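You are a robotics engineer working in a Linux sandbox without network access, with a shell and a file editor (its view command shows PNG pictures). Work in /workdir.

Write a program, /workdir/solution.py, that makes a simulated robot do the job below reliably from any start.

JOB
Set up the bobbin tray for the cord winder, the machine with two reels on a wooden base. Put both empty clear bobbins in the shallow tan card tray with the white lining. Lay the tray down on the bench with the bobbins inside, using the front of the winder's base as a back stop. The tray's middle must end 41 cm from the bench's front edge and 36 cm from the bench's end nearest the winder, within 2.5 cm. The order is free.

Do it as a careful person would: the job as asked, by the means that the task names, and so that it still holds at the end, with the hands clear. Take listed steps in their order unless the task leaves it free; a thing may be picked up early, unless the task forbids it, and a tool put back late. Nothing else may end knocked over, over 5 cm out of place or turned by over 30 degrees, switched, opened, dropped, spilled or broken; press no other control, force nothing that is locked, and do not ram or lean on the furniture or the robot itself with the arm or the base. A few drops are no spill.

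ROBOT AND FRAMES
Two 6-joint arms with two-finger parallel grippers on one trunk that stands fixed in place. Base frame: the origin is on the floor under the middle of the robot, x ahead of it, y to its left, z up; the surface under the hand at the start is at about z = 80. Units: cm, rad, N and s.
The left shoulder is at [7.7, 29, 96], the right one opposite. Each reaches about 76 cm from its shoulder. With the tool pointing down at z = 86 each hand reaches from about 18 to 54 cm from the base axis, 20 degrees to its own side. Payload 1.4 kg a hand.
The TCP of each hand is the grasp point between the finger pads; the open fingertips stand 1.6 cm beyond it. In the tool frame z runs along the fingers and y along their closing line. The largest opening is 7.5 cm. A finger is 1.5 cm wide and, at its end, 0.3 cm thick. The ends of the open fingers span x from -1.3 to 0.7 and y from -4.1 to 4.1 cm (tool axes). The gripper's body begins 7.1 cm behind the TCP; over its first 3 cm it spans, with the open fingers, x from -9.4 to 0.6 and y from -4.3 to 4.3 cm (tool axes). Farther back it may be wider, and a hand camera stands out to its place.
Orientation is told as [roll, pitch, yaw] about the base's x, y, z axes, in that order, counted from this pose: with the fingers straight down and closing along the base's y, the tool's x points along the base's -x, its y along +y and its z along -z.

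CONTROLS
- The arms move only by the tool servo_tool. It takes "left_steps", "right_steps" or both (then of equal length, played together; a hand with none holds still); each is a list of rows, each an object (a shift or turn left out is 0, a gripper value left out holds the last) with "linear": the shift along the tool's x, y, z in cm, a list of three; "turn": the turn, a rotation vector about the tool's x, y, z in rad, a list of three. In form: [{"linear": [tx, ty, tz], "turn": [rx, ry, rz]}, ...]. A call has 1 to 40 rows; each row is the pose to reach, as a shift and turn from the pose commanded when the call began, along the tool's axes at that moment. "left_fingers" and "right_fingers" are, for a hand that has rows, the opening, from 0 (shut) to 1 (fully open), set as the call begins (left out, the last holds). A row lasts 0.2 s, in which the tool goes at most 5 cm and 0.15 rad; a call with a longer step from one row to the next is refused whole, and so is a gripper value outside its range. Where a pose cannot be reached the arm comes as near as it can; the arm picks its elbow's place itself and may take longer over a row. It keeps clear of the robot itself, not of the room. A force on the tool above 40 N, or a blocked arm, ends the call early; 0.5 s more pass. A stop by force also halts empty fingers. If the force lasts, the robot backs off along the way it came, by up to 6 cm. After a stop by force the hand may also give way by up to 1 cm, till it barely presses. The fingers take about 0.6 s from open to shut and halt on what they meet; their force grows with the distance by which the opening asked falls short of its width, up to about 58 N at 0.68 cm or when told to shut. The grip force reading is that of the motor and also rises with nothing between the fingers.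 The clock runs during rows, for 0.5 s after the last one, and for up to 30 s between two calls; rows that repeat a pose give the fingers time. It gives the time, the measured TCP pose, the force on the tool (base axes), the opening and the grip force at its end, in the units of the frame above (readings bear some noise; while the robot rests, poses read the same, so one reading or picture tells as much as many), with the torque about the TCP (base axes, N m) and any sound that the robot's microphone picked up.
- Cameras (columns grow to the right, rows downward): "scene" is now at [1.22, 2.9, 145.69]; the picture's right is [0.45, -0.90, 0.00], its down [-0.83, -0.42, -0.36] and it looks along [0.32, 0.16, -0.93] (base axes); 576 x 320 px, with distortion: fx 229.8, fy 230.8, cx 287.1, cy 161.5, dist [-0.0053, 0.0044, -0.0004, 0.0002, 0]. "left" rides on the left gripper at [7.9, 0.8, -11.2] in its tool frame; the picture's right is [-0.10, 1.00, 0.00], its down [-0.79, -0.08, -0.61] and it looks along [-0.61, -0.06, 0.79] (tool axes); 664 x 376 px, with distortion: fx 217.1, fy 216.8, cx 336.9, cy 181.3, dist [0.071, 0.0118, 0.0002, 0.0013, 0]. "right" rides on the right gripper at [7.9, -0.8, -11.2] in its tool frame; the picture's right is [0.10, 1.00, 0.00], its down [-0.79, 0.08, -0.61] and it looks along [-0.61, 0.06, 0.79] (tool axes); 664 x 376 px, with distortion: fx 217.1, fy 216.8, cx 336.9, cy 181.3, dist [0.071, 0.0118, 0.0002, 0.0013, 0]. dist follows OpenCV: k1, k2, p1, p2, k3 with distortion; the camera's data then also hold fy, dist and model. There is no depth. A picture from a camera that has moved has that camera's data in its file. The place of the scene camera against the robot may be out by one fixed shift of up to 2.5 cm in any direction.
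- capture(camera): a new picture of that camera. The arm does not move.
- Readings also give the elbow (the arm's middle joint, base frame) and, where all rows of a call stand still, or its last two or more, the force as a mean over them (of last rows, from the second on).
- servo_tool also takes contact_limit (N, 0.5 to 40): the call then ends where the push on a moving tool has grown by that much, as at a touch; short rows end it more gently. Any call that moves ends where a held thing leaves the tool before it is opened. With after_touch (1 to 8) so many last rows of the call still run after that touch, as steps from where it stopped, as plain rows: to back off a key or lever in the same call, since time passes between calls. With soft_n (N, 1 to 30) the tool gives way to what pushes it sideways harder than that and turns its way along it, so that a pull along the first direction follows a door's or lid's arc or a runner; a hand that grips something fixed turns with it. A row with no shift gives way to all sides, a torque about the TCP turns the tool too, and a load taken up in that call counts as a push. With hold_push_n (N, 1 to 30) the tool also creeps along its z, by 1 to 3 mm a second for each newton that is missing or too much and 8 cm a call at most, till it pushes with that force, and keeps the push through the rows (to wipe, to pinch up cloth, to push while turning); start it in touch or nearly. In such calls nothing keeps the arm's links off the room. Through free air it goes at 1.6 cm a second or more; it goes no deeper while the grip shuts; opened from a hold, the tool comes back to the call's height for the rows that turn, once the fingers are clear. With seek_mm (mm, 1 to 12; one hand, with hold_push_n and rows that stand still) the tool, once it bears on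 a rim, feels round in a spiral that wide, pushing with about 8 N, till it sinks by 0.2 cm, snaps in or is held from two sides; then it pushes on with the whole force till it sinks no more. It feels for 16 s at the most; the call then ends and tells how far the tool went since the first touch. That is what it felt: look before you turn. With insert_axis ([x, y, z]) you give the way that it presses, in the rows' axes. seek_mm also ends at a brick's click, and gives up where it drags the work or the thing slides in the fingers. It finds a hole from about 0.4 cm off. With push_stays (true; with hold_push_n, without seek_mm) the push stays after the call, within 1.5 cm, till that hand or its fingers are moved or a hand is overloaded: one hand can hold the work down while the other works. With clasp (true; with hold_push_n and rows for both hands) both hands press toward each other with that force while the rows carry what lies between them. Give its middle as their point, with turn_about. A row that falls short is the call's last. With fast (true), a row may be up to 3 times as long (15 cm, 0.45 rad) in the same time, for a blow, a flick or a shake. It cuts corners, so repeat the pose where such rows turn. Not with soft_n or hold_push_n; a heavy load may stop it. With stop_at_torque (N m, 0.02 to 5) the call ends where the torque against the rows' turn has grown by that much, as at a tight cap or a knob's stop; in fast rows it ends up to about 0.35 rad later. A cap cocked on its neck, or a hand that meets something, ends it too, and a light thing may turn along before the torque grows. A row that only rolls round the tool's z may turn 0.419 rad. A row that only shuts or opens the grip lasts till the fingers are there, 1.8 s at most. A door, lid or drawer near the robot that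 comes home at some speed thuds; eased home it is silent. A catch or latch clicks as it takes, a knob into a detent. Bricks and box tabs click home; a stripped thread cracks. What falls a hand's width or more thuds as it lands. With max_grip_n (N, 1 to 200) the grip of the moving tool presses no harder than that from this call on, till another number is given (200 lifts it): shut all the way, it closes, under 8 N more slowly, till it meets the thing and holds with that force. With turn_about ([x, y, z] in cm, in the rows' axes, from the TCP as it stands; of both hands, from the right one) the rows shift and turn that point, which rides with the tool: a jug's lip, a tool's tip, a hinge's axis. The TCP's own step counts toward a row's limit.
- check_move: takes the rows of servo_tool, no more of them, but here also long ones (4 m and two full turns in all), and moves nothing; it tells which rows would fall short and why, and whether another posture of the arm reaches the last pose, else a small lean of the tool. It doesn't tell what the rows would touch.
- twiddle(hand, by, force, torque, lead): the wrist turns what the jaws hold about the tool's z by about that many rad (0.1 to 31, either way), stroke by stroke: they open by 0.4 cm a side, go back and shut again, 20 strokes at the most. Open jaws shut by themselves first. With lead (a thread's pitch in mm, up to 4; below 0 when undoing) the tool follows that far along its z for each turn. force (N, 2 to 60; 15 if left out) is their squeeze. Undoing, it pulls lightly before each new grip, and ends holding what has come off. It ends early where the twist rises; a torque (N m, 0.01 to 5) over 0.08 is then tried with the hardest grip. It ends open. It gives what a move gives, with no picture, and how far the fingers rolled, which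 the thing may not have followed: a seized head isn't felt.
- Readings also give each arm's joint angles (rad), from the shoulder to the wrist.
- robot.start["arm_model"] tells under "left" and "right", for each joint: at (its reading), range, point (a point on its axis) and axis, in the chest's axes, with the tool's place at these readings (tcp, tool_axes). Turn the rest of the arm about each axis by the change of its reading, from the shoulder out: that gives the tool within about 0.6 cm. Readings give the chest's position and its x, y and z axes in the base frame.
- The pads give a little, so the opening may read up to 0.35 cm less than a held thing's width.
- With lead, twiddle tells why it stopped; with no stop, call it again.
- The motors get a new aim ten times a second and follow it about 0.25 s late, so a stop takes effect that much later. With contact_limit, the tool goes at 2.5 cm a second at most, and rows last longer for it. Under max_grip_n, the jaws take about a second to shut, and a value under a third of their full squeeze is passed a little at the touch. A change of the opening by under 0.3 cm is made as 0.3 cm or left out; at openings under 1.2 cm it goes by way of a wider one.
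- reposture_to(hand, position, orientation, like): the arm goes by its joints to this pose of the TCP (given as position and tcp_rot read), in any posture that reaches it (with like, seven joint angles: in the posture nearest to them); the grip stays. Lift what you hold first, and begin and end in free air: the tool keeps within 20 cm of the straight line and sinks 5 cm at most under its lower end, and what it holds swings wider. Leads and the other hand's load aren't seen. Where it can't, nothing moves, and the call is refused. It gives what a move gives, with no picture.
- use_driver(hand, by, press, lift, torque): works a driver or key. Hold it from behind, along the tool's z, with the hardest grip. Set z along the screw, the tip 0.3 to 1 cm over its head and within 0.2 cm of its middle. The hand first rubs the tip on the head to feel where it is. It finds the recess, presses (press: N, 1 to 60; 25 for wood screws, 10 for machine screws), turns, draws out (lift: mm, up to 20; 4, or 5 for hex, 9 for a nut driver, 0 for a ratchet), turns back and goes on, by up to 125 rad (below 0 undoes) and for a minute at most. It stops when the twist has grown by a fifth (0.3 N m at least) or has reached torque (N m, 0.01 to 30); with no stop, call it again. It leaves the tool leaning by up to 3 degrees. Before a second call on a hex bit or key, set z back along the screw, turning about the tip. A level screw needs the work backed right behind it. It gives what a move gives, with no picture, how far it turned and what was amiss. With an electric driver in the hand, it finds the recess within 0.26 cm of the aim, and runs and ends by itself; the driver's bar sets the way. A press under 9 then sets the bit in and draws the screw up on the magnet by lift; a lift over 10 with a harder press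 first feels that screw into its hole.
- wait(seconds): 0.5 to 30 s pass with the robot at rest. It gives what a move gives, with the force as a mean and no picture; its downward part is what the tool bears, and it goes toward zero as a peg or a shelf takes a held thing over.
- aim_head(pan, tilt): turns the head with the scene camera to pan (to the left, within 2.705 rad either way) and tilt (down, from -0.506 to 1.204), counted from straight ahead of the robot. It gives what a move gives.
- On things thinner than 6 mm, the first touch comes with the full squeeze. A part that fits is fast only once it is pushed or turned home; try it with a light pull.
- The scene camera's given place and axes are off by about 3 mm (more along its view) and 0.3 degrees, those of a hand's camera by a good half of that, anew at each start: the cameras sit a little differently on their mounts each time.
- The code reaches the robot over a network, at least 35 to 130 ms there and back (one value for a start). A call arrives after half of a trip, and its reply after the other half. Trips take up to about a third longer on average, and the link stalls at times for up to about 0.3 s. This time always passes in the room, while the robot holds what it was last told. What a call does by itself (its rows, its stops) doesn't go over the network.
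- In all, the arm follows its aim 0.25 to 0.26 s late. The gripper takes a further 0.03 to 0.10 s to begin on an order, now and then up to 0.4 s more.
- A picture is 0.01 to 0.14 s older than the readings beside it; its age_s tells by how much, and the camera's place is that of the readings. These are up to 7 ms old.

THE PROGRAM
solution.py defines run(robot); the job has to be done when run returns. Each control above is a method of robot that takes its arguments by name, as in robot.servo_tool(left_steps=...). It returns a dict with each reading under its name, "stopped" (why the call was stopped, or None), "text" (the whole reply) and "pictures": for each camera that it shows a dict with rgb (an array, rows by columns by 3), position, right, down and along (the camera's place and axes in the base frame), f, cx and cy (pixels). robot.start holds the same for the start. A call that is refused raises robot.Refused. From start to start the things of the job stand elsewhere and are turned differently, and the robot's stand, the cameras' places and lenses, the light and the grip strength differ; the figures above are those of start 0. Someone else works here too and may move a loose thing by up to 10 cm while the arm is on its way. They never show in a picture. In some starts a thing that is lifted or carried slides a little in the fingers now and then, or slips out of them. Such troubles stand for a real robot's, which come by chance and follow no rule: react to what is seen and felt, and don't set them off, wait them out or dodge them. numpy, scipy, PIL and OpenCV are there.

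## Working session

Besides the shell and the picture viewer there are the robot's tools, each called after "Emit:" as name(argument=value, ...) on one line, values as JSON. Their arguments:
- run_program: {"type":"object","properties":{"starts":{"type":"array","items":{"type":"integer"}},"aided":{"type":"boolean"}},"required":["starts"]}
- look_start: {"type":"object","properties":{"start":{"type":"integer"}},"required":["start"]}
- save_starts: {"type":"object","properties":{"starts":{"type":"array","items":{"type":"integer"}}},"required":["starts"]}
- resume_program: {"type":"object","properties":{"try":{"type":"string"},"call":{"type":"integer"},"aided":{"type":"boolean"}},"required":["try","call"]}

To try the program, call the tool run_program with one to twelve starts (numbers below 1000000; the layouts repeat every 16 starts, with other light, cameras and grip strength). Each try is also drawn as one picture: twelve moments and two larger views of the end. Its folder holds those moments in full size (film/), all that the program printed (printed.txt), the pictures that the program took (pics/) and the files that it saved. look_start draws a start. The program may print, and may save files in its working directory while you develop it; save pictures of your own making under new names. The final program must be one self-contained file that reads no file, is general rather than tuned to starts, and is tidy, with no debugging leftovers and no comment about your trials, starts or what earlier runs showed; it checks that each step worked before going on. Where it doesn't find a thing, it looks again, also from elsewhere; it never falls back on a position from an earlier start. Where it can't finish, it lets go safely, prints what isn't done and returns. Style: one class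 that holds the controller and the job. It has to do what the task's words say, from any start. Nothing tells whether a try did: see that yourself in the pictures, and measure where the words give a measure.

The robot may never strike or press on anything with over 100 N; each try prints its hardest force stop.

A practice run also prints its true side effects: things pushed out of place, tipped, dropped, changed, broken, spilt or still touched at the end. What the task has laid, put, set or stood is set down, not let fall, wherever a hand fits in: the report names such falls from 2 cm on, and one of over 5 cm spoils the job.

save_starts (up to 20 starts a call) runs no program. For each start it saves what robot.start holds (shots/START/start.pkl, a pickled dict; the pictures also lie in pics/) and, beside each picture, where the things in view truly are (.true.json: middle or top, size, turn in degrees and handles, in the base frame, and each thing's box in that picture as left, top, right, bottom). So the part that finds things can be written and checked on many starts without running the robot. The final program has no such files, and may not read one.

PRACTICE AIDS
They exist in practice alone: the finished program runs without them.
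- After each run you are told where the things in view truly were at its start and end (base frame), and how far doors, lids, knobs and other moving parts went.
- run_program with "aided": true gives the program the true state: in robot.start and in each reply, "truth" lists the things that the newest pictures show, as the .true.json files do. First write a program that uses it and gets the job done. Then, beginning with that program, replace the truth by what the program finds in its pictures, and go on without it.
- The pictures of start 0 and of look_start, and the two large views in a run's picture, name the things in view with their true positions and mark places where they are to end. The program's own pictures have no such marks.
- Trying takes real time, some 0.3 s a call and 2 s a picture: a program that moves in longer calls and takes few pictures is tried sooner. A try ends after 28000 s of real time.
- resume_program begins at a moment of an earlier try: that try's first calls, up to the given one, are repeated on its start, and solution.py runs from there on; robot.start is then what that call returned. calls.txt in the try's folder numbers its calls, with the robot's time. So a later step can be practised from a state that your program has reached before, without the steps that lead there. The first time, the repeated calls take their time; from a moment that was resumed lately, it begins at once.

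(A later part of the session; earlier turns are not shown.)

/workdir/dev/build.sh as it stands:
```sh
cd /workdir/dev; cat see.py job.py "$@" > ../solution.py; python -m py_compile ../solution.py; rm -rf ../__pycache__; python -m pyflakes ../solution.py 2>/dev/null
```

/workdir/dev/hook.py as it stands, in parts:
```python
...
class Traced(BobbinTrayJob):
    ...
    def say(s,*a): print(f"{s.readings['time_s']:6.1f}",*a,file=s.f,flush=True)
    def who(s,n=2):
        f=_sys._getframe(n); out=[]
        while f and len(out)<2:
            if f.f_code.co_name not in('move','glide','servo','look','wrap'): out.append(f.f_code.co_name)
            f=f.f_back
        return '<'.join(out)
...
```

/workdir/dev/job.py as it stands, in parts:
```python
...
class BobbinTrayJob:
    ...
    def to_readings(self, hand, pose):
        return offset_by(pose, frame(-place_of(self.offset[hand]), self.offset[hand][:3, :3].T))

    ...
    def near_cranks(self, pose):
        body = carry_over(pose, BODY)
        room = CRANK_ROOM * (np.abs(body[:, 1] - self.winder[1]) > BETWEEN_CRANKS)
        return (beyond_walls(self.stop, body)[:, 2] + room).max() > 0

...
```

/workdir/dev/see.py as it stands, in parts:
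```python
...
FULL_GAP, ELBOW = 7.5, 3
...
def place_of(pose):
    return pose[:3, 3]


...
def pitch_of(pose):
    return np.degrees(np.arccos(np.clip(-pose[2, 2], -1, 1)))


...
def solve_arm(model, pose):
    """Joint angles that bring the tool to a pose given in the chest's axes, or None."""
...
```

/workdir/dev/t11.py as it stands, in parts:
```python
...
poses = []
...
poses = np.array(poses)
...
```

Emit:
run_program(starts=[112,113,114,115,116,117,118,119])

```text
start 112: the program ran to its end; ended at 155 s after 121 calls; force stops 0; side effects: none; picture: runs/020_start112/film.png
truly, at the start (base frame, cm): empty bobbin middle [47.9, -19.7, 82.2], turned -68.0 degrees; kraft sample tray top [40.7, -2.9, 80.2], turned -90.0 degrees; empty bobbin middle [50.8, 13.1, 82.2], turned 38.0 degrees; kraft sample tray middle [40.7, -2.9, 81.9], turned -90.0 degrees; packing bench middle [68.8, -70.0, 40.0], turned -90.0 degrees; calculator middle [33.0, 20.0, 81.0], turned -96.0 degrees; order card middle [35.0, -60.0, 80.0], turned -90.0 degrees; rubber stamp middle [45.0, 23.0, 83.9], turned -82.0 degrees; wrapped lilac spool middle [52.7, -50.9, 81.4], turned 174.0 degrees; wrapped coral spool middle [53.8, -46.4, 81.4], turned 72.0 degrees; bead jar lid middle [59.0, 23.0, 88.9], turned -80.0 degrees; wrapped ivory spool middle [55.4, -35.7, 81.4], turned 46.0 degrees; blossom twin pack middle [58.5, -41.1, 81.4], turned -52.0 degrees; wrapped dusky rose spool middle [54.9, -64.2, 81.5], turned -17.0 degrees; bead jar middle [59.0, 23.0, 84.6], turned -80.0 degrees; clear pack of orange cord middle [58.7, -53.6, 81.5], turned -90.0 degrees
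truly, at the end (base frame, cm): empty bobbin middle [65.0, -9.4, 82.5], turned -79.0 degrees; kraft sample tray top [65.1, -6.5, 80.2], turned -90.0 degrees; empty bobbin middle [64.9, -3.7, 82.5], turned 48.0 degrees; kraft sample tray middle [65.1, -6.5, 81.9], turned -90.0 degrees; packing bench middle [68.8, -70.0, 40.0], turned -90.0 degrees; calculator middle [33.0, 20.0, 81.0], turned -96.0 degrees; rubber stamp middle [45.0, 23.0, 83.9], turned -82.0 degrees; order card middle [35.0, -60.0, 80.0], turned -90.0 degrees; wrapped coral spool middle [53.8, -46.4, 81.4], turned 72.0 degrees; wrapped lilac spool middle [52.7, -50.9, 81.4], turned 174.0 degrees; wrapped ivory spool middle [55.4, -35.7, 81.4], turned 46.0 degrees; bead jar lid middle [59.0, 23.0, 88.9], turned -80.0 degrees; blossom twin pack middle [58.5, -41.1, 81.4], turned -52.0 degrees; bead jar middle [59.0, 23.0, 84.6], turned -80.0 degrees; blue cord cone middle [60.5, -30.0, 86.2], turned -90.0 degrees; clear pack of orange cord middle [58.7, -53.6, 81.5], turned -90.0 degrees
truly, parts that move: winder crank turns from 0 (shut) to 360 (open) degrees: 0 at the start, 0 to 0 on the way, 0 at the end; supply reel crank turns from 0 (shut) to 360 (open) degrees: 0 at the start, 0 to 0 on the way, 0 at the end; counter reset button slides from 0 (shut) to 2 (open) mm: -0 at the start, -0 to -0 on the way, -0 at the end
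Done: both bobbins are in the tray, 1.1 cm from the asked place.

start 113: the program ran to its end; ended at 186 s after 144 calls; force stops 0; side effects: none; picture: runs/020_start113/film.png
truly, at the start (base frame, cm): empty bobbin middle [46.4, -17.4, 82.2], turned -112.0 degrees; kraft sample tray top [37.0, 0.1, 80.2], turned -90.0 degrees; empty bobbin middle [45.2, 8.1, 82.2], turned 1.0 degrees; kraft sample tray middle [37.0, 0.1, 81.9], turned -90.0 degrees; packing bench middle [68.8, -70.0, 40.0], turned -90.0 degrees; calculator middle [33.0, 20.0, 81.0], turned -96.0 degrees; rubber stamp middle [45.0, 23.0, 83.9], turned -82.0 degrees; order card middle [35.0, -60.0, 80.0], turned -90.0 degrees; bead jar lid middle [59.0, 23.0, 88.9], turned -80.0 degrees; bead jar middle [59.0, 23.0, 84.6], turned -80.0 degrees; wrapped lilac spool middle [52.7, -50.9, 81.4], turned 174.0 degrees; wrapped coral spool middle [53.8, -46.4, 81.4], turned 72.0 degrees; wrapped ivory spool middle [55.4, -35.7, 81.4], turned 46.0 degrees; blossom twin pack middle [58.5, -41.1, 81.4], turned -52.0 degrees; wrapped dusky rose spool middle [54.9, -64.2, 81.5], turned -17.0 degrees; clear pack of orange cord middle [58.7, -53.6, 81.5], turned -90.0 degrees
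truly, at the end (base frame, cm): empty bobbin middle [65.4, -9.0, 82.5], turned -121.0 degrees; kraft sample tray top [65.0, -5.8, 80.2], turned -89.0 degrees; empty bobbin middle [64.4, -3.2, 82.5], turned -19.0 degrees; kraft sample tray middle [65.1, -5.8, 81.9], turned -89.0 degrees; packing bench middle [68.8, -70.0, 40.0], turned -90.0 degrees; calculator middle [33.0, 20.0, 81.0], turned -96.0 degrees; rubber stamp middle [45.0, 23.0, 83.9], turned -82.0 degrees; order card middle [35.0, -60.0, 80.0], turned -90.0 degrees; wrapped coral spool middle [53.8, -46.4, 81.4], turned 72.0 degrees; wrapped lilac spool middle [52.7, -50.9, 81.4], turned 174.0 degrees; wrapped ivory spool middle [55.4, -35.7, 81.4], turned 46.0 degrees; bead jar lid middle [59.0, 23.0, 88.9], turned -80.0 degrees; bead jar middle [59.0, 23.0, 84.6], turned -80.0 degrees; blossom twin pack middle [58.5, -41.1, 81.4], turned -52.0 degrees; blue cord cone middle [60.5, -30.0, 86.2], turned -90.0 degrees; clear pack of orange cord middle [58.7, -53.6, 81.5], turned -90.0 degrees
truly, parts that move: counter reset button slides from 0 (shut) to 2 (open) mm: -0 at the start, -0 to -0 on the way, -0 at the end; supply reel crank turns from 0 (shut) to 360 (open) degrees: 0 at the start, 0 to 0 on the way, 0 at the end; winder crank turns from 0 (shut) to 360 (open) degrees: 0 at the start, 0 to 0 on the way, 0 at the end; left cone cupboard door turns from 0 (shut) to 108 (open) degrees: 0 at the start, 0 to 0 on the way, 0 at the end
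Setback: no bobbin is where one was expected.
Done: both bobbins are in the tray, 1.1 cm from the asked place.

start 114: the program ran to its end; ended at 165 s after 124 calls; force stops 0; side effects: none; picture: runs/020_start114/film.png
truly, at the start (base frame, cm): empty bobbin middle [50.6, -16.3, 82.2], turned 1.0 degrees; kraft sample tray top [42.3, -4.2, 80.2], turned -90.0 degrees; empty bobbin middle [49.1, 20.6, 82.2], turned 74.0 degrees; kraft sample tray middle [42.3, -4.2, 81.9], turned -90.0 degrees; packing bench middle [73.8, -60.0, 40.0], turned -90.0 degrees; order card middle [40.0, -50.0, 80.0], turned -90.0 degrees; calculator middle [38.0, 30.0, 81.0], turned -96.0 degrees; marker pen middle [42.0, -70.0, 80.9], turned -90.0 degrees; rubber stamp middle [50.0, 33.0, 83.9], turned -82.0 degrees; wrapped lilac spool middle [57.7, -40.9, 81.4], turned 174.0 degrees; wrapped coral spool middle [58.8, -36.4, 81.4], turned 72.0 degrees; wrapped dusky rose spool middle [59.9, -54.2, 81.5], turned -17.0 degrees; clear pack of orange cord middle [63.7, -43.6, 81.5], turned -90.0 degrees
truly, at the end (base frame, cm): empty bobbin middle [70.2, -0.5, 82.5], turned -10.0 degrees; kraft sample tray top [70.1, 3.6, 80.2], turned -90.0 degrees; empty bobbin middle [69.7, 5.8, 82.5], turned 64.0 degrees; kraft sample tray middle [70.2, 3.6, 81.9], turned -90.0 degrees; packing bench middle [73.8, -60.0, 40.0], turned -90.0 degrees; calculator middle [38.0, 30.0, 81.0], turned -96.0 degrees; order card middle [40.0, -50.0, 80.0], turned -90.0 degrees; rubber stamp middle [50.0, 33.0, 83.9], turned -82.0 degrees; wrapped lilac spool middle [57.7, -40.9, 81.4], turned 174.0 degrees; wrapped coral spool middle [58.8, -36.4, 81.4], turned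 72.0 degrees; bead jar lid middle [64.0, 33.0, 88.9], turned -80.0 degrees; marker pen middle [42.0, -70.0, 80.9], turned -90.0 degrees; bead jar middle [64.0, 33.0, 84.6], turned -80.0 degrees; wrapped ivory spool middle [60.4, -25.7, 81.4], turned 46.0 degrees; wrapped dusky rose spool middle [59.9, -54.2, 81.5], turned -17.0 degrees; clear pack of orange cord middle [63.7, -43.6, 81.5], turned -90.0 degrees
truly, parts that move: winder crank turns from 0 (shut) to 360 (open) degrees: 0 at the start, 0 to 0 on the way, 0 at the end; counter reset button slides from 0 (shut) to 2 (open) mm: -0 at the start, -0 to -0 on the way, -0 at the end; supply reel crank turns from 0 (shut) to 360 (open) degrees: 0 at the start, 0 to 0 on the way, 0 at the end
Done: both bobbins are in the tray, 1.2 cm from the asked place.

start 115: the program ran to its end; ended at 160 s after 125 calls; force stops 0; side effects: none; picture: runs/020_start115/film.png
truly, at the start (base frame, cm): empty bobbin middle [45.9, -25.5, 82.2], turned 87.0 degrees; kraft sample tray top [37.6, -12.9, 80.2], turned -90.0 degrees; empty bobbin middle [46.4, 17.4, 82.2], turned 82.0 degrees; kraft sample tray middle [37.6, -12.9, 81.9], turned -90.0 degrees; packing bench middle [68.8, -65.0, 40.0], turned -90.0 degrees; order card middle [35.0, -55.0, 80.0], turned -90.0 degrees; calculator middle [33.0, 25.0, 81.0], turned -96.0 degrees; rubber stamp middle [45.0, 28.0, 83.9], turned -82.0 degrees; marker pen middle [37.0, -75.0, 80.9], turned -90.0 degrees; wrapped lilac spool middle [52.7, -45.9, 81.4], turned 174.0 degrees; wrapped coral spool middle [53.8, -41.4, 81.4], turned 72.0 degrees; wrapped dusky rose spool middle [54.9, -59.2, 81.5], turned -17.0 degrees; bead jar lid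 middle [59.0, 28.0, 88.9], turned -80.0 degrees; clear pack of orange cord middle [58.7, -48.6, 81.5], turned -90.0 degrees; bead jar middle [59.0, 28.0, 84.6], turned -80.0 degrees; wrapped ivory spool middle [55.4, -30.7, 81.4], turned 46.0 degrees
truly, at the end (base frame, cm): empty bobbin middle [64.6, -3.3, 82.5], turned 86.0 degrees; kraft sample tray top [65.1, -0.3, 80.2], turned -90.0 degrees; empty bobbin middle [64.9, 2.4, 82.5], turned 61.0 degrees; kraft sample tray middle [65.1, -0.3, 81.9], turned -90.0 degrees; packing bench middle [68.8, -65.0, 40.0], turned -90.0 degrees; calculator middle [33.0, 25.0, 81.0], turned -96.0 degrees; rubber stamp middle [45.0, 28.0, 83.9], turned -82.0 degrees; order card middle [35.0, -55.0, 80.0], turned -90.0 degrees; wrapped lilac spool middle [52.7, -45.9, 81.4], turned 174.0 degrees; wrapped coral spool middle [53.8, -41.4, 81.4], turned 72.0 degrees; bead jar lid middle [59.0, 28.0, 88.9], turned -80.0 degrees; wrapped ivory spool middle [55.4, -30.7, 81.4], turned 46.0 degrees; bead jar middle [59.0, 28.0, 84.6], turned -80.0 degrees; blossom twin pack middle [58.5, -36.1, 81.4], turned -52.0 degrees; blue cord cone middle [60.5, -25.0, 86.2], turned -90.0 degrees; clear pack of orange cord middle [58.7, -48.6, 81.5], turned -90.0 degrees
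truly, parts that move: counter reset button slides from 0 (shut) to 2 (open) mm: -0 at the start, -0 to -0 on the way, -0 at the end; supply reel crank turns from 0 (shut) to 360 (open) degrees: 0 at the start, 0 to 0 on the way, 0 at the end; winder crank turns from 0 (shut) to 360 (open) degrees: 0 at the start, 0 to 0 on the way, 0 at the end
Done: both bobbins are in the tray, 1.2 cm from the asked place.

start 116: the program ran to its end; ended at 150 s after 120 calls; force stops 0; side effects: none; picture: runs/020_start116/film.png
truly, at the start (base frame, cm): empty bobbin middle [44.3, -25.5, 82.2], turned 85.0 degrees; kraft sample tray top [38.7, -6.6, 80.2], turned -90.0 degrees; empty bobbin middle [43.0, 13.5, 82.2], turned -38.0 degrees; kraft sample tray middle [38.7, -6.6, 81.9], turned -90.0 degrees; packing bench middle [63.8, -70.0, 40.0], turned -90.0 degrees; calculator middle [28.0, 20.0, 81.0], turned -96.0 degrees; order card middle [30.0, -60.0, 80.0], turned -90.0 degrees; rubber stamp middle [40.0, 23.0, 83.9], turned -82.0 degrees; wrapped lilac spool middle [47.7, -50.9, 81.4], turned 174.0 degrees; wrapped coral spool middle [48.8, -46.4, 81.4], turned 72.0 degrees; bead jar lid middle [54.0, 23.0, 88.9], turned -80.0 degrees; wrapped ivory spool middle [50.4, -35.7, 81.4], turned 46.0 degrees; wrapped dusky rose spool middle [49.9, -64.2, 81.5], turned -17.0 degrees; clear pack of orange cord middle [53.7, -53.6, 81.5], turned -90.0 degrees; blossom twin pack middle [53.5, -41.1, 81.4], turned -52.0 degrees; bead jar middle [54.0, 23.0, 84.6], turned -80.0 degrees
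truly, at the end (base frame, cm): empty bobbin middle [56.8, -11.2, 81.7], turned -6.0 degrees; kraft sample tray top [60.1, -6.2, 80.2], turned -91.0 degrees; empty bobbin middle [56.7, -2.7, 81.7], turned -179.0 degrees; kraft sample tray middle [60.1, -6.2, 81.9], turned -91.0 degrees; packing bench middle [63.8, -70.0, 40.0], turned -90.0 degrees; calculator middle [28.0, 20.0, 81.0], turned -96.0 degrees; rubber stamp middle [40.0, 23.0, 83.9], turned -82.0 degrees; order card middle [30.0, -60.0, 80.0], turned -90.0 degrees; wrapped coral spool middle [48.8, -46.4, 81.4], turned 72.0 degrees; wrapped ivory spool middle [50.4, -35.7, 81.4], turned 46.0 degrees; wrapped lilac spool middle [47.7, -50.9, 81.4], turned 174.0 degrees; bead jar lid middle [54.0, 23.0, 88.9], turned -80.0 degrees; blossom twin pack middle [53.5, -41.1, 81.4], turned -52.0 degrees; blue cord cone middle [55.5, -30.0, 86.2], turned -90.0 degrees; bead jar middle [54.0, 23.0, 84.6], turned -80.0 degrees; clear pack of orange cord middle [53.7, -53.6, 81.5], turned -90.0 degrees
truly, parts that move: counter reset button slides from 0 (shut) to 2 (open) mm: -0 at the start, -0 to -0 on the way, -0 at the end; winder crank turns from 0 (shut) to 360 (open) degrees: 0 at the start, 0 to 0 on the way, 0 at the end; supply reel crank turns from 0 (shut) to 360 (open) degrees: 0 at the start, 0 to 0 on the way, 0 at the end
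Done: both bobbins are in the tray, 0.7 cm from the asked place.

start 117: the program ran to its end; ended at 158 s after 124 calls; force stops 0; side effects: none; picture: runs/020_start117/film.png
truly, at the start (base frame, cm): empty bobbin middle [40.3, -30.5, 82.2], turned -68.0 degrees; kraft sample tray top [37.8, -12.2, 80.2], turned -90.0 degrees; empty bobbin middle [43.8, 13.4, 82.2], turned 166.0 degrees; kraft sample tray middle [37.8, -12.2, 81.9], turned -90.0 degrees; packing bench middle [68.8, -70.0, 40.0], turned -90.0 degrees; calculator middle [33.0, 20.0, 81.0], turned -96.0 degrees; rubber stamp middle [45.0, 23.0, 83.9], turned -82.0 degrees; wrapped ivory spool middle [55.4, -35.7, 81.4], turned 46.0 degrees; blue cord cone middle [60.5, -30.0, 86.2], turned -90.0 degrees; wrapped coral spool middle [53.8, -46.4, 81.4], turned 72.0 degrees; blossom twin pack middle [58.5, -41.1, 81.4], turned -52.0 degrees; bead jar lid middle [59.0, 23.0, 88.9], turned -80.0 degrees; wrapped lilac spool middle [52.7, -50.9, 81.4], turned 174.0 degrees; order card middle [35.0, -60.0, 80.0], turned -90.0 degrees; bead jar middle [59.0, 23.0, 84.6], turned -80.0 degrees; camel twin pack middle [65.9, -40.3, 81.4], turned -52.0 degrees
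truly, at the end (base frame, cm): empty bobbin middle [65.0, -8.7, 82.5], turned -69.0 degrees; kraft sample tray top [65.1, -5.7, 80.2], turned -91.0 degrees; empty bobbin middle [64.7, -3.0, 82.5], turned 145.0 degrees; kraft sample tray middle [65.1, -5.7, 81.9], turned -91.0 degrees; packing bench middle [68.8, -70.0, 40.0], turned -90.0 degrees; calculator middle [33.0, 20.0, 81.0], turned -96.0 degrees; rubber stamp middle [45.0, 23.0, 83.9], turned -82.0 degrees; order card middle [35.0, -60.0, 80.0], turned -90.0 degrees; wrapped coral spool middle [53.8, -46.4, 81.4], turned 72.0 degrees; wrapped ivory spool middle [55.4, -35.7, 81.4], turned 46.0 degrees; wrapped lilac spool middle [52.7, -50.9, 81.4], turned 174.0 degrees; bead jar lid middle [59.0, 23.0, 88.9], turned -80.0 degrees; blossom twin pack middle [58.5, -41.1, 81.4], turned -52.0 degrees; blue cord cone middle [60.5, -30.0, 86.2], turned -90.0 degrees; bead jar middle [59.0, 23.0, 84.6], turned -80.0 degrees; clear pack of orange cord middle [58.7, -53.6, 81.5], turned -90.0 degrees
truly, parts that move: supply reel crank turns from 0 (shut) to 360 (open) degrees: 0 at the start, 0 to 0 on the way, 0 at the end; counter reset button slides from 0 (shut) to 2 (open) mm: -0 at the start, -0 to -0 on the way, -0 at the end; winder crank turns from 0 (shut) to 360 (open) degrees: 0 at the start, 0 to 0 on the way, 0 at the end
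Done: both bobbins are in the tray, 1.0 cm from the asked place.

start 118: the program ran to its end; ended at 165 s after 119 calls; force stops 0; side effects: none; picture: runs/020_start118/film.png
truly, at the start (base frame, cm): empty bobbin middle [44.5, -27.4, 82.2], turned 108.0 degrees; kraft sample tray top [35.2, -9.7, 80.2], turned -90.0 degrees; empty bobbin middle [47.0, -0.6, 82.2], turned -28.0 degrees; kraft sample tray middle [35.2, -9.7, 81.9], turned -90.0 degrees; packing bench middle [63.8, -70.0, 40.0], turned -90.0 degrees; calculator middle [28.0, 20.0, 81.0], turned -96.0 degrees; wrapped ivory spool middle [50.4, -35.7, 81.4], turned 46.0 degrees; blue cord cone middle [55.5, -30.0, 86.2], turned -90.0 degrees; rubber stamp middle [40.0, 23.0, 83.9], turned -82.0 degrees; wrapped coral spool middle [48.8, -46.4, 81.4], turned 72.0 degrees; blossom twin pack middle [53.5, -41.1, 81.4], turned -52.0 degrees; wrapped lilac spool middle [47.7, -50.9, 81.4], turned 174.0 degrees; bead jar lid middle [54.0, 23.0, 88.9], turned -80.0 degrees; bead jar middle [54.0, 23.0, 84.6], turned -80.0 degrees; camel twin pack middle [60.9, -40.3, 81.4], turned -52.0 degrees; rose twin pack middle [61.9, -41.9, 84.3], turned -167.0 degrees
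truly, at the end (base frame, cm): empty bobbin middle [59.9, -9.8, 82.5], turned 107.0 degrees; kraft sample tray top [60.1, -6.0, 80.2], turned -90.0 degrees; empty bobbin middle [59.8, -3.5, 82.5], turned -8.0 degrees; kraft sample tray middle [60.1, -6.0, 81.9], turned -90.0 degrees; packing bench middle [63.8, -70.0, 40.0], turned -90.0 degrees; calculator middle [28.0, 20.0, 81.0], turned -96.0 degrees; rubber stamp middle [40.0, 23.0, 83.9], turned -82.0 degrees; order card middle [30.0, -60.0, 80.0], turned -90.0 degrees; wrapped coral spool middle [48.8, -46.4, 81.4], turned 72.0 degrees; wrapped lilac spool middle [47.7, -50.9, 81.4], turned 174.0 degrees; bead jar lid middle [54.0, 23.0, 88.9], turned -80.0 degrees; wrapped ivory spool middle [50.4, -35.7, 81.4], turned 46.0 degrees; blossom twin pack middle [53.5, -41.1, 81.4], turned -52.0 degrees; bead jar middle [54.0, 23.0, 84.6], turned -80.0 degrees; blue cord cone middle [55.5, -30.0, 86.2], turned -90.0 degrees; clear pack of orange cord middle [53.7, -53.6, 81.5], turned -90.0 degrees
truly, parts that move: counter reset button slides from 0 (shut) to 2 (open) mm: -0 at the start, -0 to -0 on the way, -0 at the end; winder crank turns from 0 (shut) to 360 (open) degrees: 0 at the start, 0 to 0 on the way, 0 at the end; supply reel crank turns from 0 (shut) to 360 (open) degrees: 0 at the start, 0 to 0 on the way, 0 at the end
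Done: both bobbins are in the tray, 0.9 cm from the asked place.

start 119: the program ran to its end; ended at 613 s after 481 calls; force stops 0; side effects: none; picture: runs/020_start119/film.png
truly, at the start (base frame, cm): empty bobbin middle [50.1, -10.7, 82.2], turned -5.0 degrees; kraft sample tray top [42.7, 2.6, 80.2], turned -90.0 degrees; empty bobbin middle [47.6, 17.3, 82.2], turned -177.0 degrees; kraft sample tray middle [42.7, 2.6, 81.9], turned -90.0 degrees; packing bench middle [73.8, -60.0, 40.0], turned -90.0 degrees; calculator middle [38.0, 30.0, 81.0], turned -96.0 degrees; order card middle [40.0, -50.0, 80.0], turned -90.0 degrees; rubber stamp middle [50.0, 33.0, 83.9], turned -82.0 degrees; marker pen middle [42.0, -70.0, 80.9], turned -90.0 degrees; wrapped lilac spool middle [57.7, -40.9, 81.4], turned 174.0 degrees; wrapped coral spool middle [58.8, -36.4, 81.4], turned 72.0 degrees; wrapped dusky rose spool middle [59.9, -54.2, 81.5], turned -17.0 degrees; bead jar lid middle [64.0, 33.0, 88.9], turned -80.0 degrees; clear pack of orange cord middle [63.7, -43.6, 81.5], turned -90.0 degrees; bead jar middle [64.0, 33.0, 84.6], turned -80.0 degrees; wrapped ivory spool middle [60.4, -25.7, 81.4], turned 46.0 degrees
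truly, at the end (base frame, cm): empty bobbin middle [39.4, 0.5, 81.7], turned 68.0 degrees; kraft sample tray top [41.1, 4.0, 80.2], turned -92.0 degrees; empty bobbin middle [38.2, 7.7, 82.5], turned -121.0 degrees; kraft sample tray middle [41.2, 4.0, 81.9], turned -92.0 degrees; packing bench middle [73.8, -60.0, 40.0], turned -90.0 degrees; calculator middle [38.0, 30.0, 81.0], turned -96.0 degrees; order card middle [40.0, -50.0, 80.0], turned -90.0 degrees; rubber stamp middle [50.0, 33.0, 83.9], turned -82.0 degrees; wrapped lilac spool middle [57.7, -40.9, 81.4], turned 174.0 degrees; wrapped coral spool middle [58.8, -36.4, 81.4], turned 72.0 degrees; bead jar lid middle [64.0, 33.0, 88.9], turned -80.0 degrees; marker pen middle [42.0, -70.0, 80.9], turned -90.0 degrees; bead jar middle [64.0, 33.0, 84.6], turned -80.0 degrees; wrapped ivory spool middle [60.4, -25.7, 81.4], turned 46.0 degrees; wrapped dusky rose spool middle [59.9, -54.2, 81.5], turned -17.0 degrees; blossom twin pack middle [63.5, -31.1, 81.4], turned -52.0 degrees
truly, parts that move: counter reset button slides from 0 (shut) to 2 (open) mm: -0 at the start, -0 to -0 on the way, -0 at the end; winder crank turns from 0 (shut) to 360 (open) degrees: 0 at the start, 0 to 0 on the way, 0 at the end; supply reel crank turns from 0 (shut) to 360 (open) degrees: 0 at the start, 0 to 0 on the way, 0 at the end; left cone cupboard door turns from 0 (shut) to 108 (open) degrees: 0 at the start, 0 to 0 on the way, 0 at the end
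Setback: no bobbin is where one was expected.
Not done: the tray is not at its place against the winder's base.
```

View /workdir/runs/020_start119/film.png

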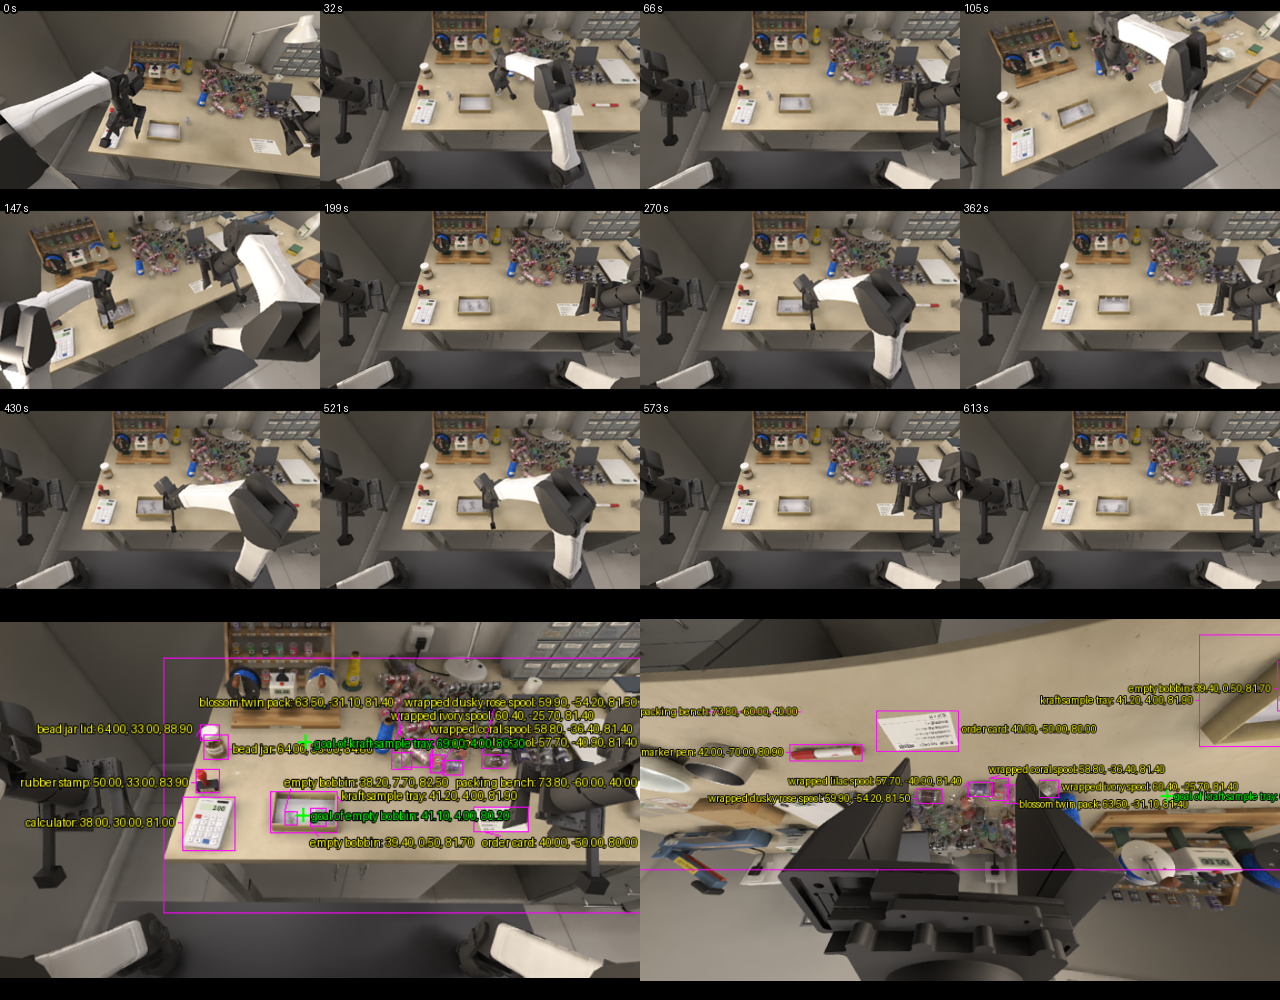

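```bash
cd /workdir && cat runs/020_start119/printed.txt; ls runs/020_start119 runs/020_start119/pics | head -150 | tr '\n' ' '; sed -n 1,12p runs/020_start119/calls.txt | cut -c1-250; cat dev/hook.py
```

```text
Setback: no bobbin is where one was expected.
Not done: the tray is not at its place against the winder's base.
runs/020_start119: calls.txt film film.png pics printed.txt solution.py  runs/020_start119/pics: 000_left.json 000_left.png 000_right.json 000_right.png 000_scene.json 000_scene.png 007_scene.json 007_scene.png 013_right.json 013_right.png 018_right.json 018_right.png 025_right.json 025_right.png 027_right.json 027_right.png 041_right.json 041_right.png 055_scene.json 055_scene.png 060_left.json 060_left.png 066_left.json 066_left.png 071_scene.json 071_scene.png 075_left.json 075_left.png 080_scene.json 080_scene.png 082_scene.json 082_scene.png 084_scene.json 084_scene.png 087_left.json 087_left.png 091_left.json 091_left.png 094_left.json 094_left.png 100_right.json 100_right.png 104_right.json 104_right.png 107_right.json 107_right.png 111_right.json 111_right.png 119_left.json 119_left.png 124_left.json 124_left.png 131_left.json 131_left.png 136_left.json 136_left.png 145_left.json 145_left.png 159_scene.json 159_scene.png 163_left.json 163_left.png 169_left.json 169_left.png 192_scene.json 192_scene.png 196_left.json 196_left.png 201_left.json 201_left.png 228_scene.json 228_scene.png 232_right.json 232_right.png 237_right.json 237_right.png 262_scene.json 262_scene.png 266_right.json 266_right.png 271_right.json 271_right.png 295_scene.json 295_scene.png 299_left.json 299_left.png 304_left.json 304_left.png 328_scene.json 328_scene.png 332_right.json 332_right.png 337_right.json 337_right.png 363_scene.json 363_scene.png 367_right.json 367_right.png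 371_right.json 371_right.png 395_scene.json 395_scene.png 399_right.json 399_right.png 404_right.json 404_right.png 428_scene.json 428_scene.png 432_right.json 432_right.png 437_right.json 437_right.png 459_scene.json 459_scene.png 463_left.json 463_left.png 468_left.json 468_left.png 491_scene.json 491_scene.png 495_left.json 495_left.png 500_left.json 500_left.png 521_scene.json 521_scene.png 1 2.3 s servo_tool
2 3.7 s servo_tool
3 5.4 s servo_tool
4 6.8 s servo_tool
5 7.9 s aim_head
6 8.0 s capture
7 11.5 s check_move
8 11.5 s check_move
9 11.6 s check_move
10 15.3 s servo_tool
11 15.4 s capture
12 15.8 s check_move


# ===== development hook =====
import pickle as _pk, sys as _sys, time as _time, traceback as _tb
np.set_printoptions(precision=2, suppress=True, linewidth=200)
class Traced(BobbinTrayJob):
    def __init__(s, robot):
        super().__init__(robot); s.log=[]; s.f=open('trace.txt','w'); s.truth=[]
    def say(s,*a): print(f"{s.readings['time_s']:6.1f}",*a,file=s.f,flush=True)
    def who(s,n=2):
        f=_sys._getframe(n); out=[]
        while f and len(out)<2:
            if f.f_code.co_name not in('move','glide','servo','look','wrap'): out.append(f.f_code.co_name)
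            f=f.f_back
        return '<'.join(out)
    def things(s):
        return ' '.join(f"{t['name'].split()[-1][:6]}{np.array(t['centre'])}y{t['yaw']}t{t['tilt']}" for t in s.truth if 'centre' in t and ('bobbin' in t['name'] or 'tray' in t['name']))
    def glide(s,hand,target,speed):
        try: super().glide(hand,target,speed)
        finally:
            p=s.pose(hand); s.say(' ',s.who(),hand,place_of(target),f"p{pitch_of(target):.0f} y{yaw_of(target):.0f}",'err',place_of(p)-place_of(target),f"{difference(p,target)[1]:.1f}",'F',s.readings[hand+'_contact_force'],'gap',s.gap(hand),'OUT' if 'out of reach' in s.readings['text'] else '',s.readings['stopped'] or '')
    def set_fingers(s,hand,gap,force=200):
        super().set_fingers(hand,gap,force); s.say('  fingers',hand,round(gap,1),'->',s.gap(hand),s.readings[hand+'_finger_force'])
    def look(s,camera):
        cap=s.robot.capture; got={}
        class R:
            def capture(_,camera): got.update(cap(camera=camera)); return got
        r=s.robot; s.robot=R()
        try: v=super().look(camera)
        finally: s.robot=r
        s.truth=got.get('truth',[]); s.log.append((camera+':'+s.who(),{**s.readings,**got,'offset':s.offset.get(camera,s.scene_offset),'tray':s.tray and s.tray.pose}))
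        s.say('look',len(s.log)-1,camera,s.who(),s.things()); return v
    def survey(s):
        super().survey(); s.say('SURVEY tray',place_of(s.tray.pose),f"{yaw_of(s.tray.pose):.1f} m{s.tray.match:.2f}",'stop',place_of(s.stop),'goal',place_of(s.goal),bobs(s.loose))
    def calibrate(s,hand):
        r=super().calibrate(hand); s.say('CAL',hand,place_of(s.offset[hand]),np.degrees(Rotation.from_matrix(s.offset[hand][:3,:3]).as_rotvec()),f"m{r[1].match:.2f}"); return r
    def work_with(s,hand):
        super().work_with(hand); s.say('INSIDE',*[place_of(b) for b in s.inside])
    def cheapest(s,hand,options,rises=(0,)):
        r=super().cheapest(hand,options,rises)
        if r[1] is not None and 'plan_' in s.who(): s.say('   plan',s.who(),hand,f"c{r[0]:.2f}",place_of(r[1]),f"p{pitch_of(r[1]):.0f} y{yaw_of(r[1]):.0f}")
        return r
    def spot_bobbin(s,*a):
        r=super().spot_bobbin(*a); s.say('SPOT',bobs([r[0]])); return r
def bobs(B): return ' '.join(f"{b.place}{'L%.0f'%b.yaw if b.lying else 'S'} m{b.match:.2f}" for b in B[:4])
def run(robot):
    j=Traced(robot); old=Setback.__init__
    def init(self,m): j.say('SETBACK',m); Exception.__init__(self,m)
    Setback.__init__=init
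    try:
        globals().get('scenario',lambda j:None)(j)
        j.run()
    finally: _pk.dump(j.log,open('log.pkl','wb')); j.f.close(); Setback.__init__=old
```

```bash
cd /workdir && cat > dev/sc_why.py <<'EOF'

def scenario(j):
    old=j.reaches
    def reaches(hand,*poses):
        r=old(hand,*poses)
        if 'plan_tray' in j.who() and len(poses)==4:
            low, high = np.array(j.arms[hand]["range"]).T
            why=[]
            for pose in poses:
                a=solve_arm(j.arms[hand],np.linalg.inv(j.chest) @ j.to_readings(hand, pose))
                why.append(('C' if j.near_cranks(pose) else '')+('none' if a is None else f"e{a[ELBOW]-low[ELBOW]:.2f}/m{np.minimum(a-low,high-a)[high>low].min():.2f}"))
            j.say('   reach',hand,place_of(poses[-1]),f"p{pitch_of(poses[-1]):.0f}",r,why)
        return r
    j.reaches=reaches
    globals()['ROUNDS']=6
EOF
sh dev/build.sh hook.py sc_why.py
```

```text
(no output)
```

Emit:
run_program(starts=[119,116], aided=true)

```text
start 119: the program ran to its end; ended at 185 s after 152 calls; force stops 0; side effects: none; picture: runs/021_start119/film.png
truly, at the start (base frame, cm): empty bobbin middle [50.1, -10.7, 82.2], turned -5.0 degrees; kraft sample tray top [42.7, 2.6, 80.2], turned -90.0 degrees; empty bobbin middle [47.6, 17.3, 82.2], turned -177.0 degrees; kraft sample tray middle [42.7, 2.6, 81.9], turned -90.0 degrees; packing bench middle [73.8, -60.0, 40.0], turned -90.0 degrees; calculator middle [38.0, 30.0, 81.0], turned -96.0 degrees; order card middle [40.0, -50.0, 80.0], turned -90.0 degrees; rubber stamp middle [50.0, 33.0, 83.9], turned -82.0 degrees; marker pen middle [42.0, -70.0, 80.9], turned -90.0 degrees; wrapped lilac spool middle [57.7, -40.9, 81.4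], turned 174.0 degrees; wrapped coral spool middle [58.8, -36.4, 81.4], turned 72.0 degrees; wrapped dusky rose spool middle [59.9, -54.2, 81.5], turned -17.0 degrees; bead jar lid middle [64.0, 33.0, 88.9], turned -80.0 degrees; clear pack of orange cord middle [63.7, -43.6, 81.5], turned -90.0 degrees; bead jar middle [64.0, 33.0, 84.6], turned -80.0 degrees; wrapped ivory spool middle [60.4, -25.7, 81.4], turned 46.0 degrees
truly, at the end (base frame, cm): empty bobbin middle [70.0, 1.0, 82.5], turned -25.0 degrees; kraft sample tray top [70.1, 4.0, 80.2], turned -90.0 degrees; empty bobbin middle [69.5, 6.5, 82.5], turned 179.0 degrees; kraft sample tray middle [70.2, 4.0, 81.9], turned -90.0 degrees; packing bench middle [73.8, -60.0, 40.0], turned -90.0 degrees; calculator middle [38.0, 30.0, 81.0], turned -96.0 degrees; order card middle [40.0, -50.0, 80.0], turned -90.0 degrees; rubber stamp middle [50.0, 33.0, 83.9], turned -82.0 degrees; wrapped lilac spool middle [57.7, -40.9, 81.4], turned 174.0 degrees; wrapped coral spool middle [58.8, -36.4, 81.4], turned 72.0 degrees; bead jar lid middle [64.0, 33.0, 88.9], turned -80.0 degrees; marker pen middle [42.0, -70.0, 80.9], turned -90.0 degrees; bead jar middle [64.0, 33.0, 84.6], turned -80.0 degrees; wrapped ivory spool middle [60.4, -25.7, 81.4], turned 46.0 degrees; wrapped dusky rose spool middle [59.9, -54.2, 81.5], turned -17.0 degrees; clear pack of orange cord middle [63.7, -43.6, 81.5], turned -90.0 degrees
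truly, parts that move: counter reset button slides from 0 (shut) to 2 (open) mm: -0 at the start, -0 to -0 on the way, -0 at the end; winder crank turns from 0 (shut) to 360 (open) degrees: 0 at the start, 0 to 0 on the way, 0 at the end; supply reel crank turns from 0 (shut) to 360 (open) degrees: 0 at the start, 0 to 0 on the way, 0 at the end; left cone cupboard door turns from 0 (shut) to 108 (open) degrees: 0 at the start, 0 to 0 on the way, 0 at the end
Setback: no bobbin is where one was expected.
Done: both bobbins are in the tray, 1.1 cm from the asked place.

start 116: the program ran to its end; ended at 155 s after 123 calls; force stops 0; side effects: none; picture: runs/021_start116/film.png
truly, at the start (base frame, cm): empty bobbin middle [44.3, -25.5, 82.2], turned 85.0 degrees; kraft sample tray top [38.7, -6.6, 80.2], turned -90.0 degrees; empty bobbin middle [43.0, 13.5, 82.2], turned -38.0 degrees; kraft sample tray middle [38.7, -6.6, 81.9], turned -90.0 degrees; packing bench middle [63.8, -70.0, 40.0], turned -90.0 degrees; calculator middle [28.0, 20.0, 81.0], turned -96.0 degrees; order card middle [30.0, -60.0, 80.0], turned -90.0 degrees; rubber stamp middle [40.0, 23.0, 83.9], turned -82.0 degrees; wrapped lilac spool middle [47.7, -50.9, 81.4], turned 174.0 degrees; wrapped coral spool middle [48.8, -46.4, 81.4], turned 72.0 degrees; bead jar lid middle [54.0, 23.0, 88.9], turned -80.0 degrees; wrapped ivory spool middle [50.4, -35.7, 81.4], turned 46.0 degrees; wrapped dusky rose spool middle [49.9, -64.2, 81.5], turned -17.0 degrees; clear pack of orange cord middle [53.7, -53.6, 81.5], turned -90.0 degrees; blossom twin pack middle [53.5, -41.1, 81.4], turned -52.0 degrees; bead jar middle [54.0, 23.0, 84.6], turned -80.0 degrees
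truly, at the end (base frame, cm): empty bobbin middle [59.8, -9.5, 82.5], turned 84.0 degrees; kraft sample tray top [60.0, -6.1, 80.2], turned -91.0 degrees; empty bobbin middle [59.9, -3.8, 82.5], turned -60.0 degrees; kraft sample tray middle [60.0, -6.1, 81.9], turned -91.0 degrees; packing bench middle [63.8, -70.0, 40.0], turned -90.0 degrees; calculator middle [28.0, 20.0, 81.0], turned -96.0 degrees; rubber stamp middle [40.0, 23.0, 83.9], turned -82.0 degrees; order card middle [30.0, -60.0, 80.0], turned -90.0 degrees; wrapped ivory spool middle [50.4, -35.7, 81.4], turned 46.0 degrees; wrapped coral spool middle [48.8, -46.4, 81.4], turned 72.0 degrees; wrapped lilac spool middle [47.7, -50.9, 81.4], turned 174.0 degrees; bead jar lid middle [54.0, 23.0, 88.9], turned -80.0 degrees; blue cord cone middle [55.5, -30.0, 86.2], turned -90.0 degrees; blossom twin pack middle [53.5, -41.1, 81.4], turned -52.0 degrees; bead jar middle [54.0, 23.0, 84.6], turned -80.0 degrees; clear pack of orange cord middle [53.7, -53.6, 81.5], turned -90.0 degrees
truly, parts that move: counter reset button slides from 0 (shut) to 2 (open) mm: -0 at the start, -0 to -0 on the way, -0 at the end; winder crank turns from 0 (shut) to 360 (open) degrees: 0 at the start, 0 to 0 on the way, 0 at the end; supply reel crank turns from 0 (shut) to 360 (open) degrees: 0 at the start, 0 to 0 on the way, 0 at the end
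Done: both bobbins are in the tray, 0.7 cm from the asked place.
```

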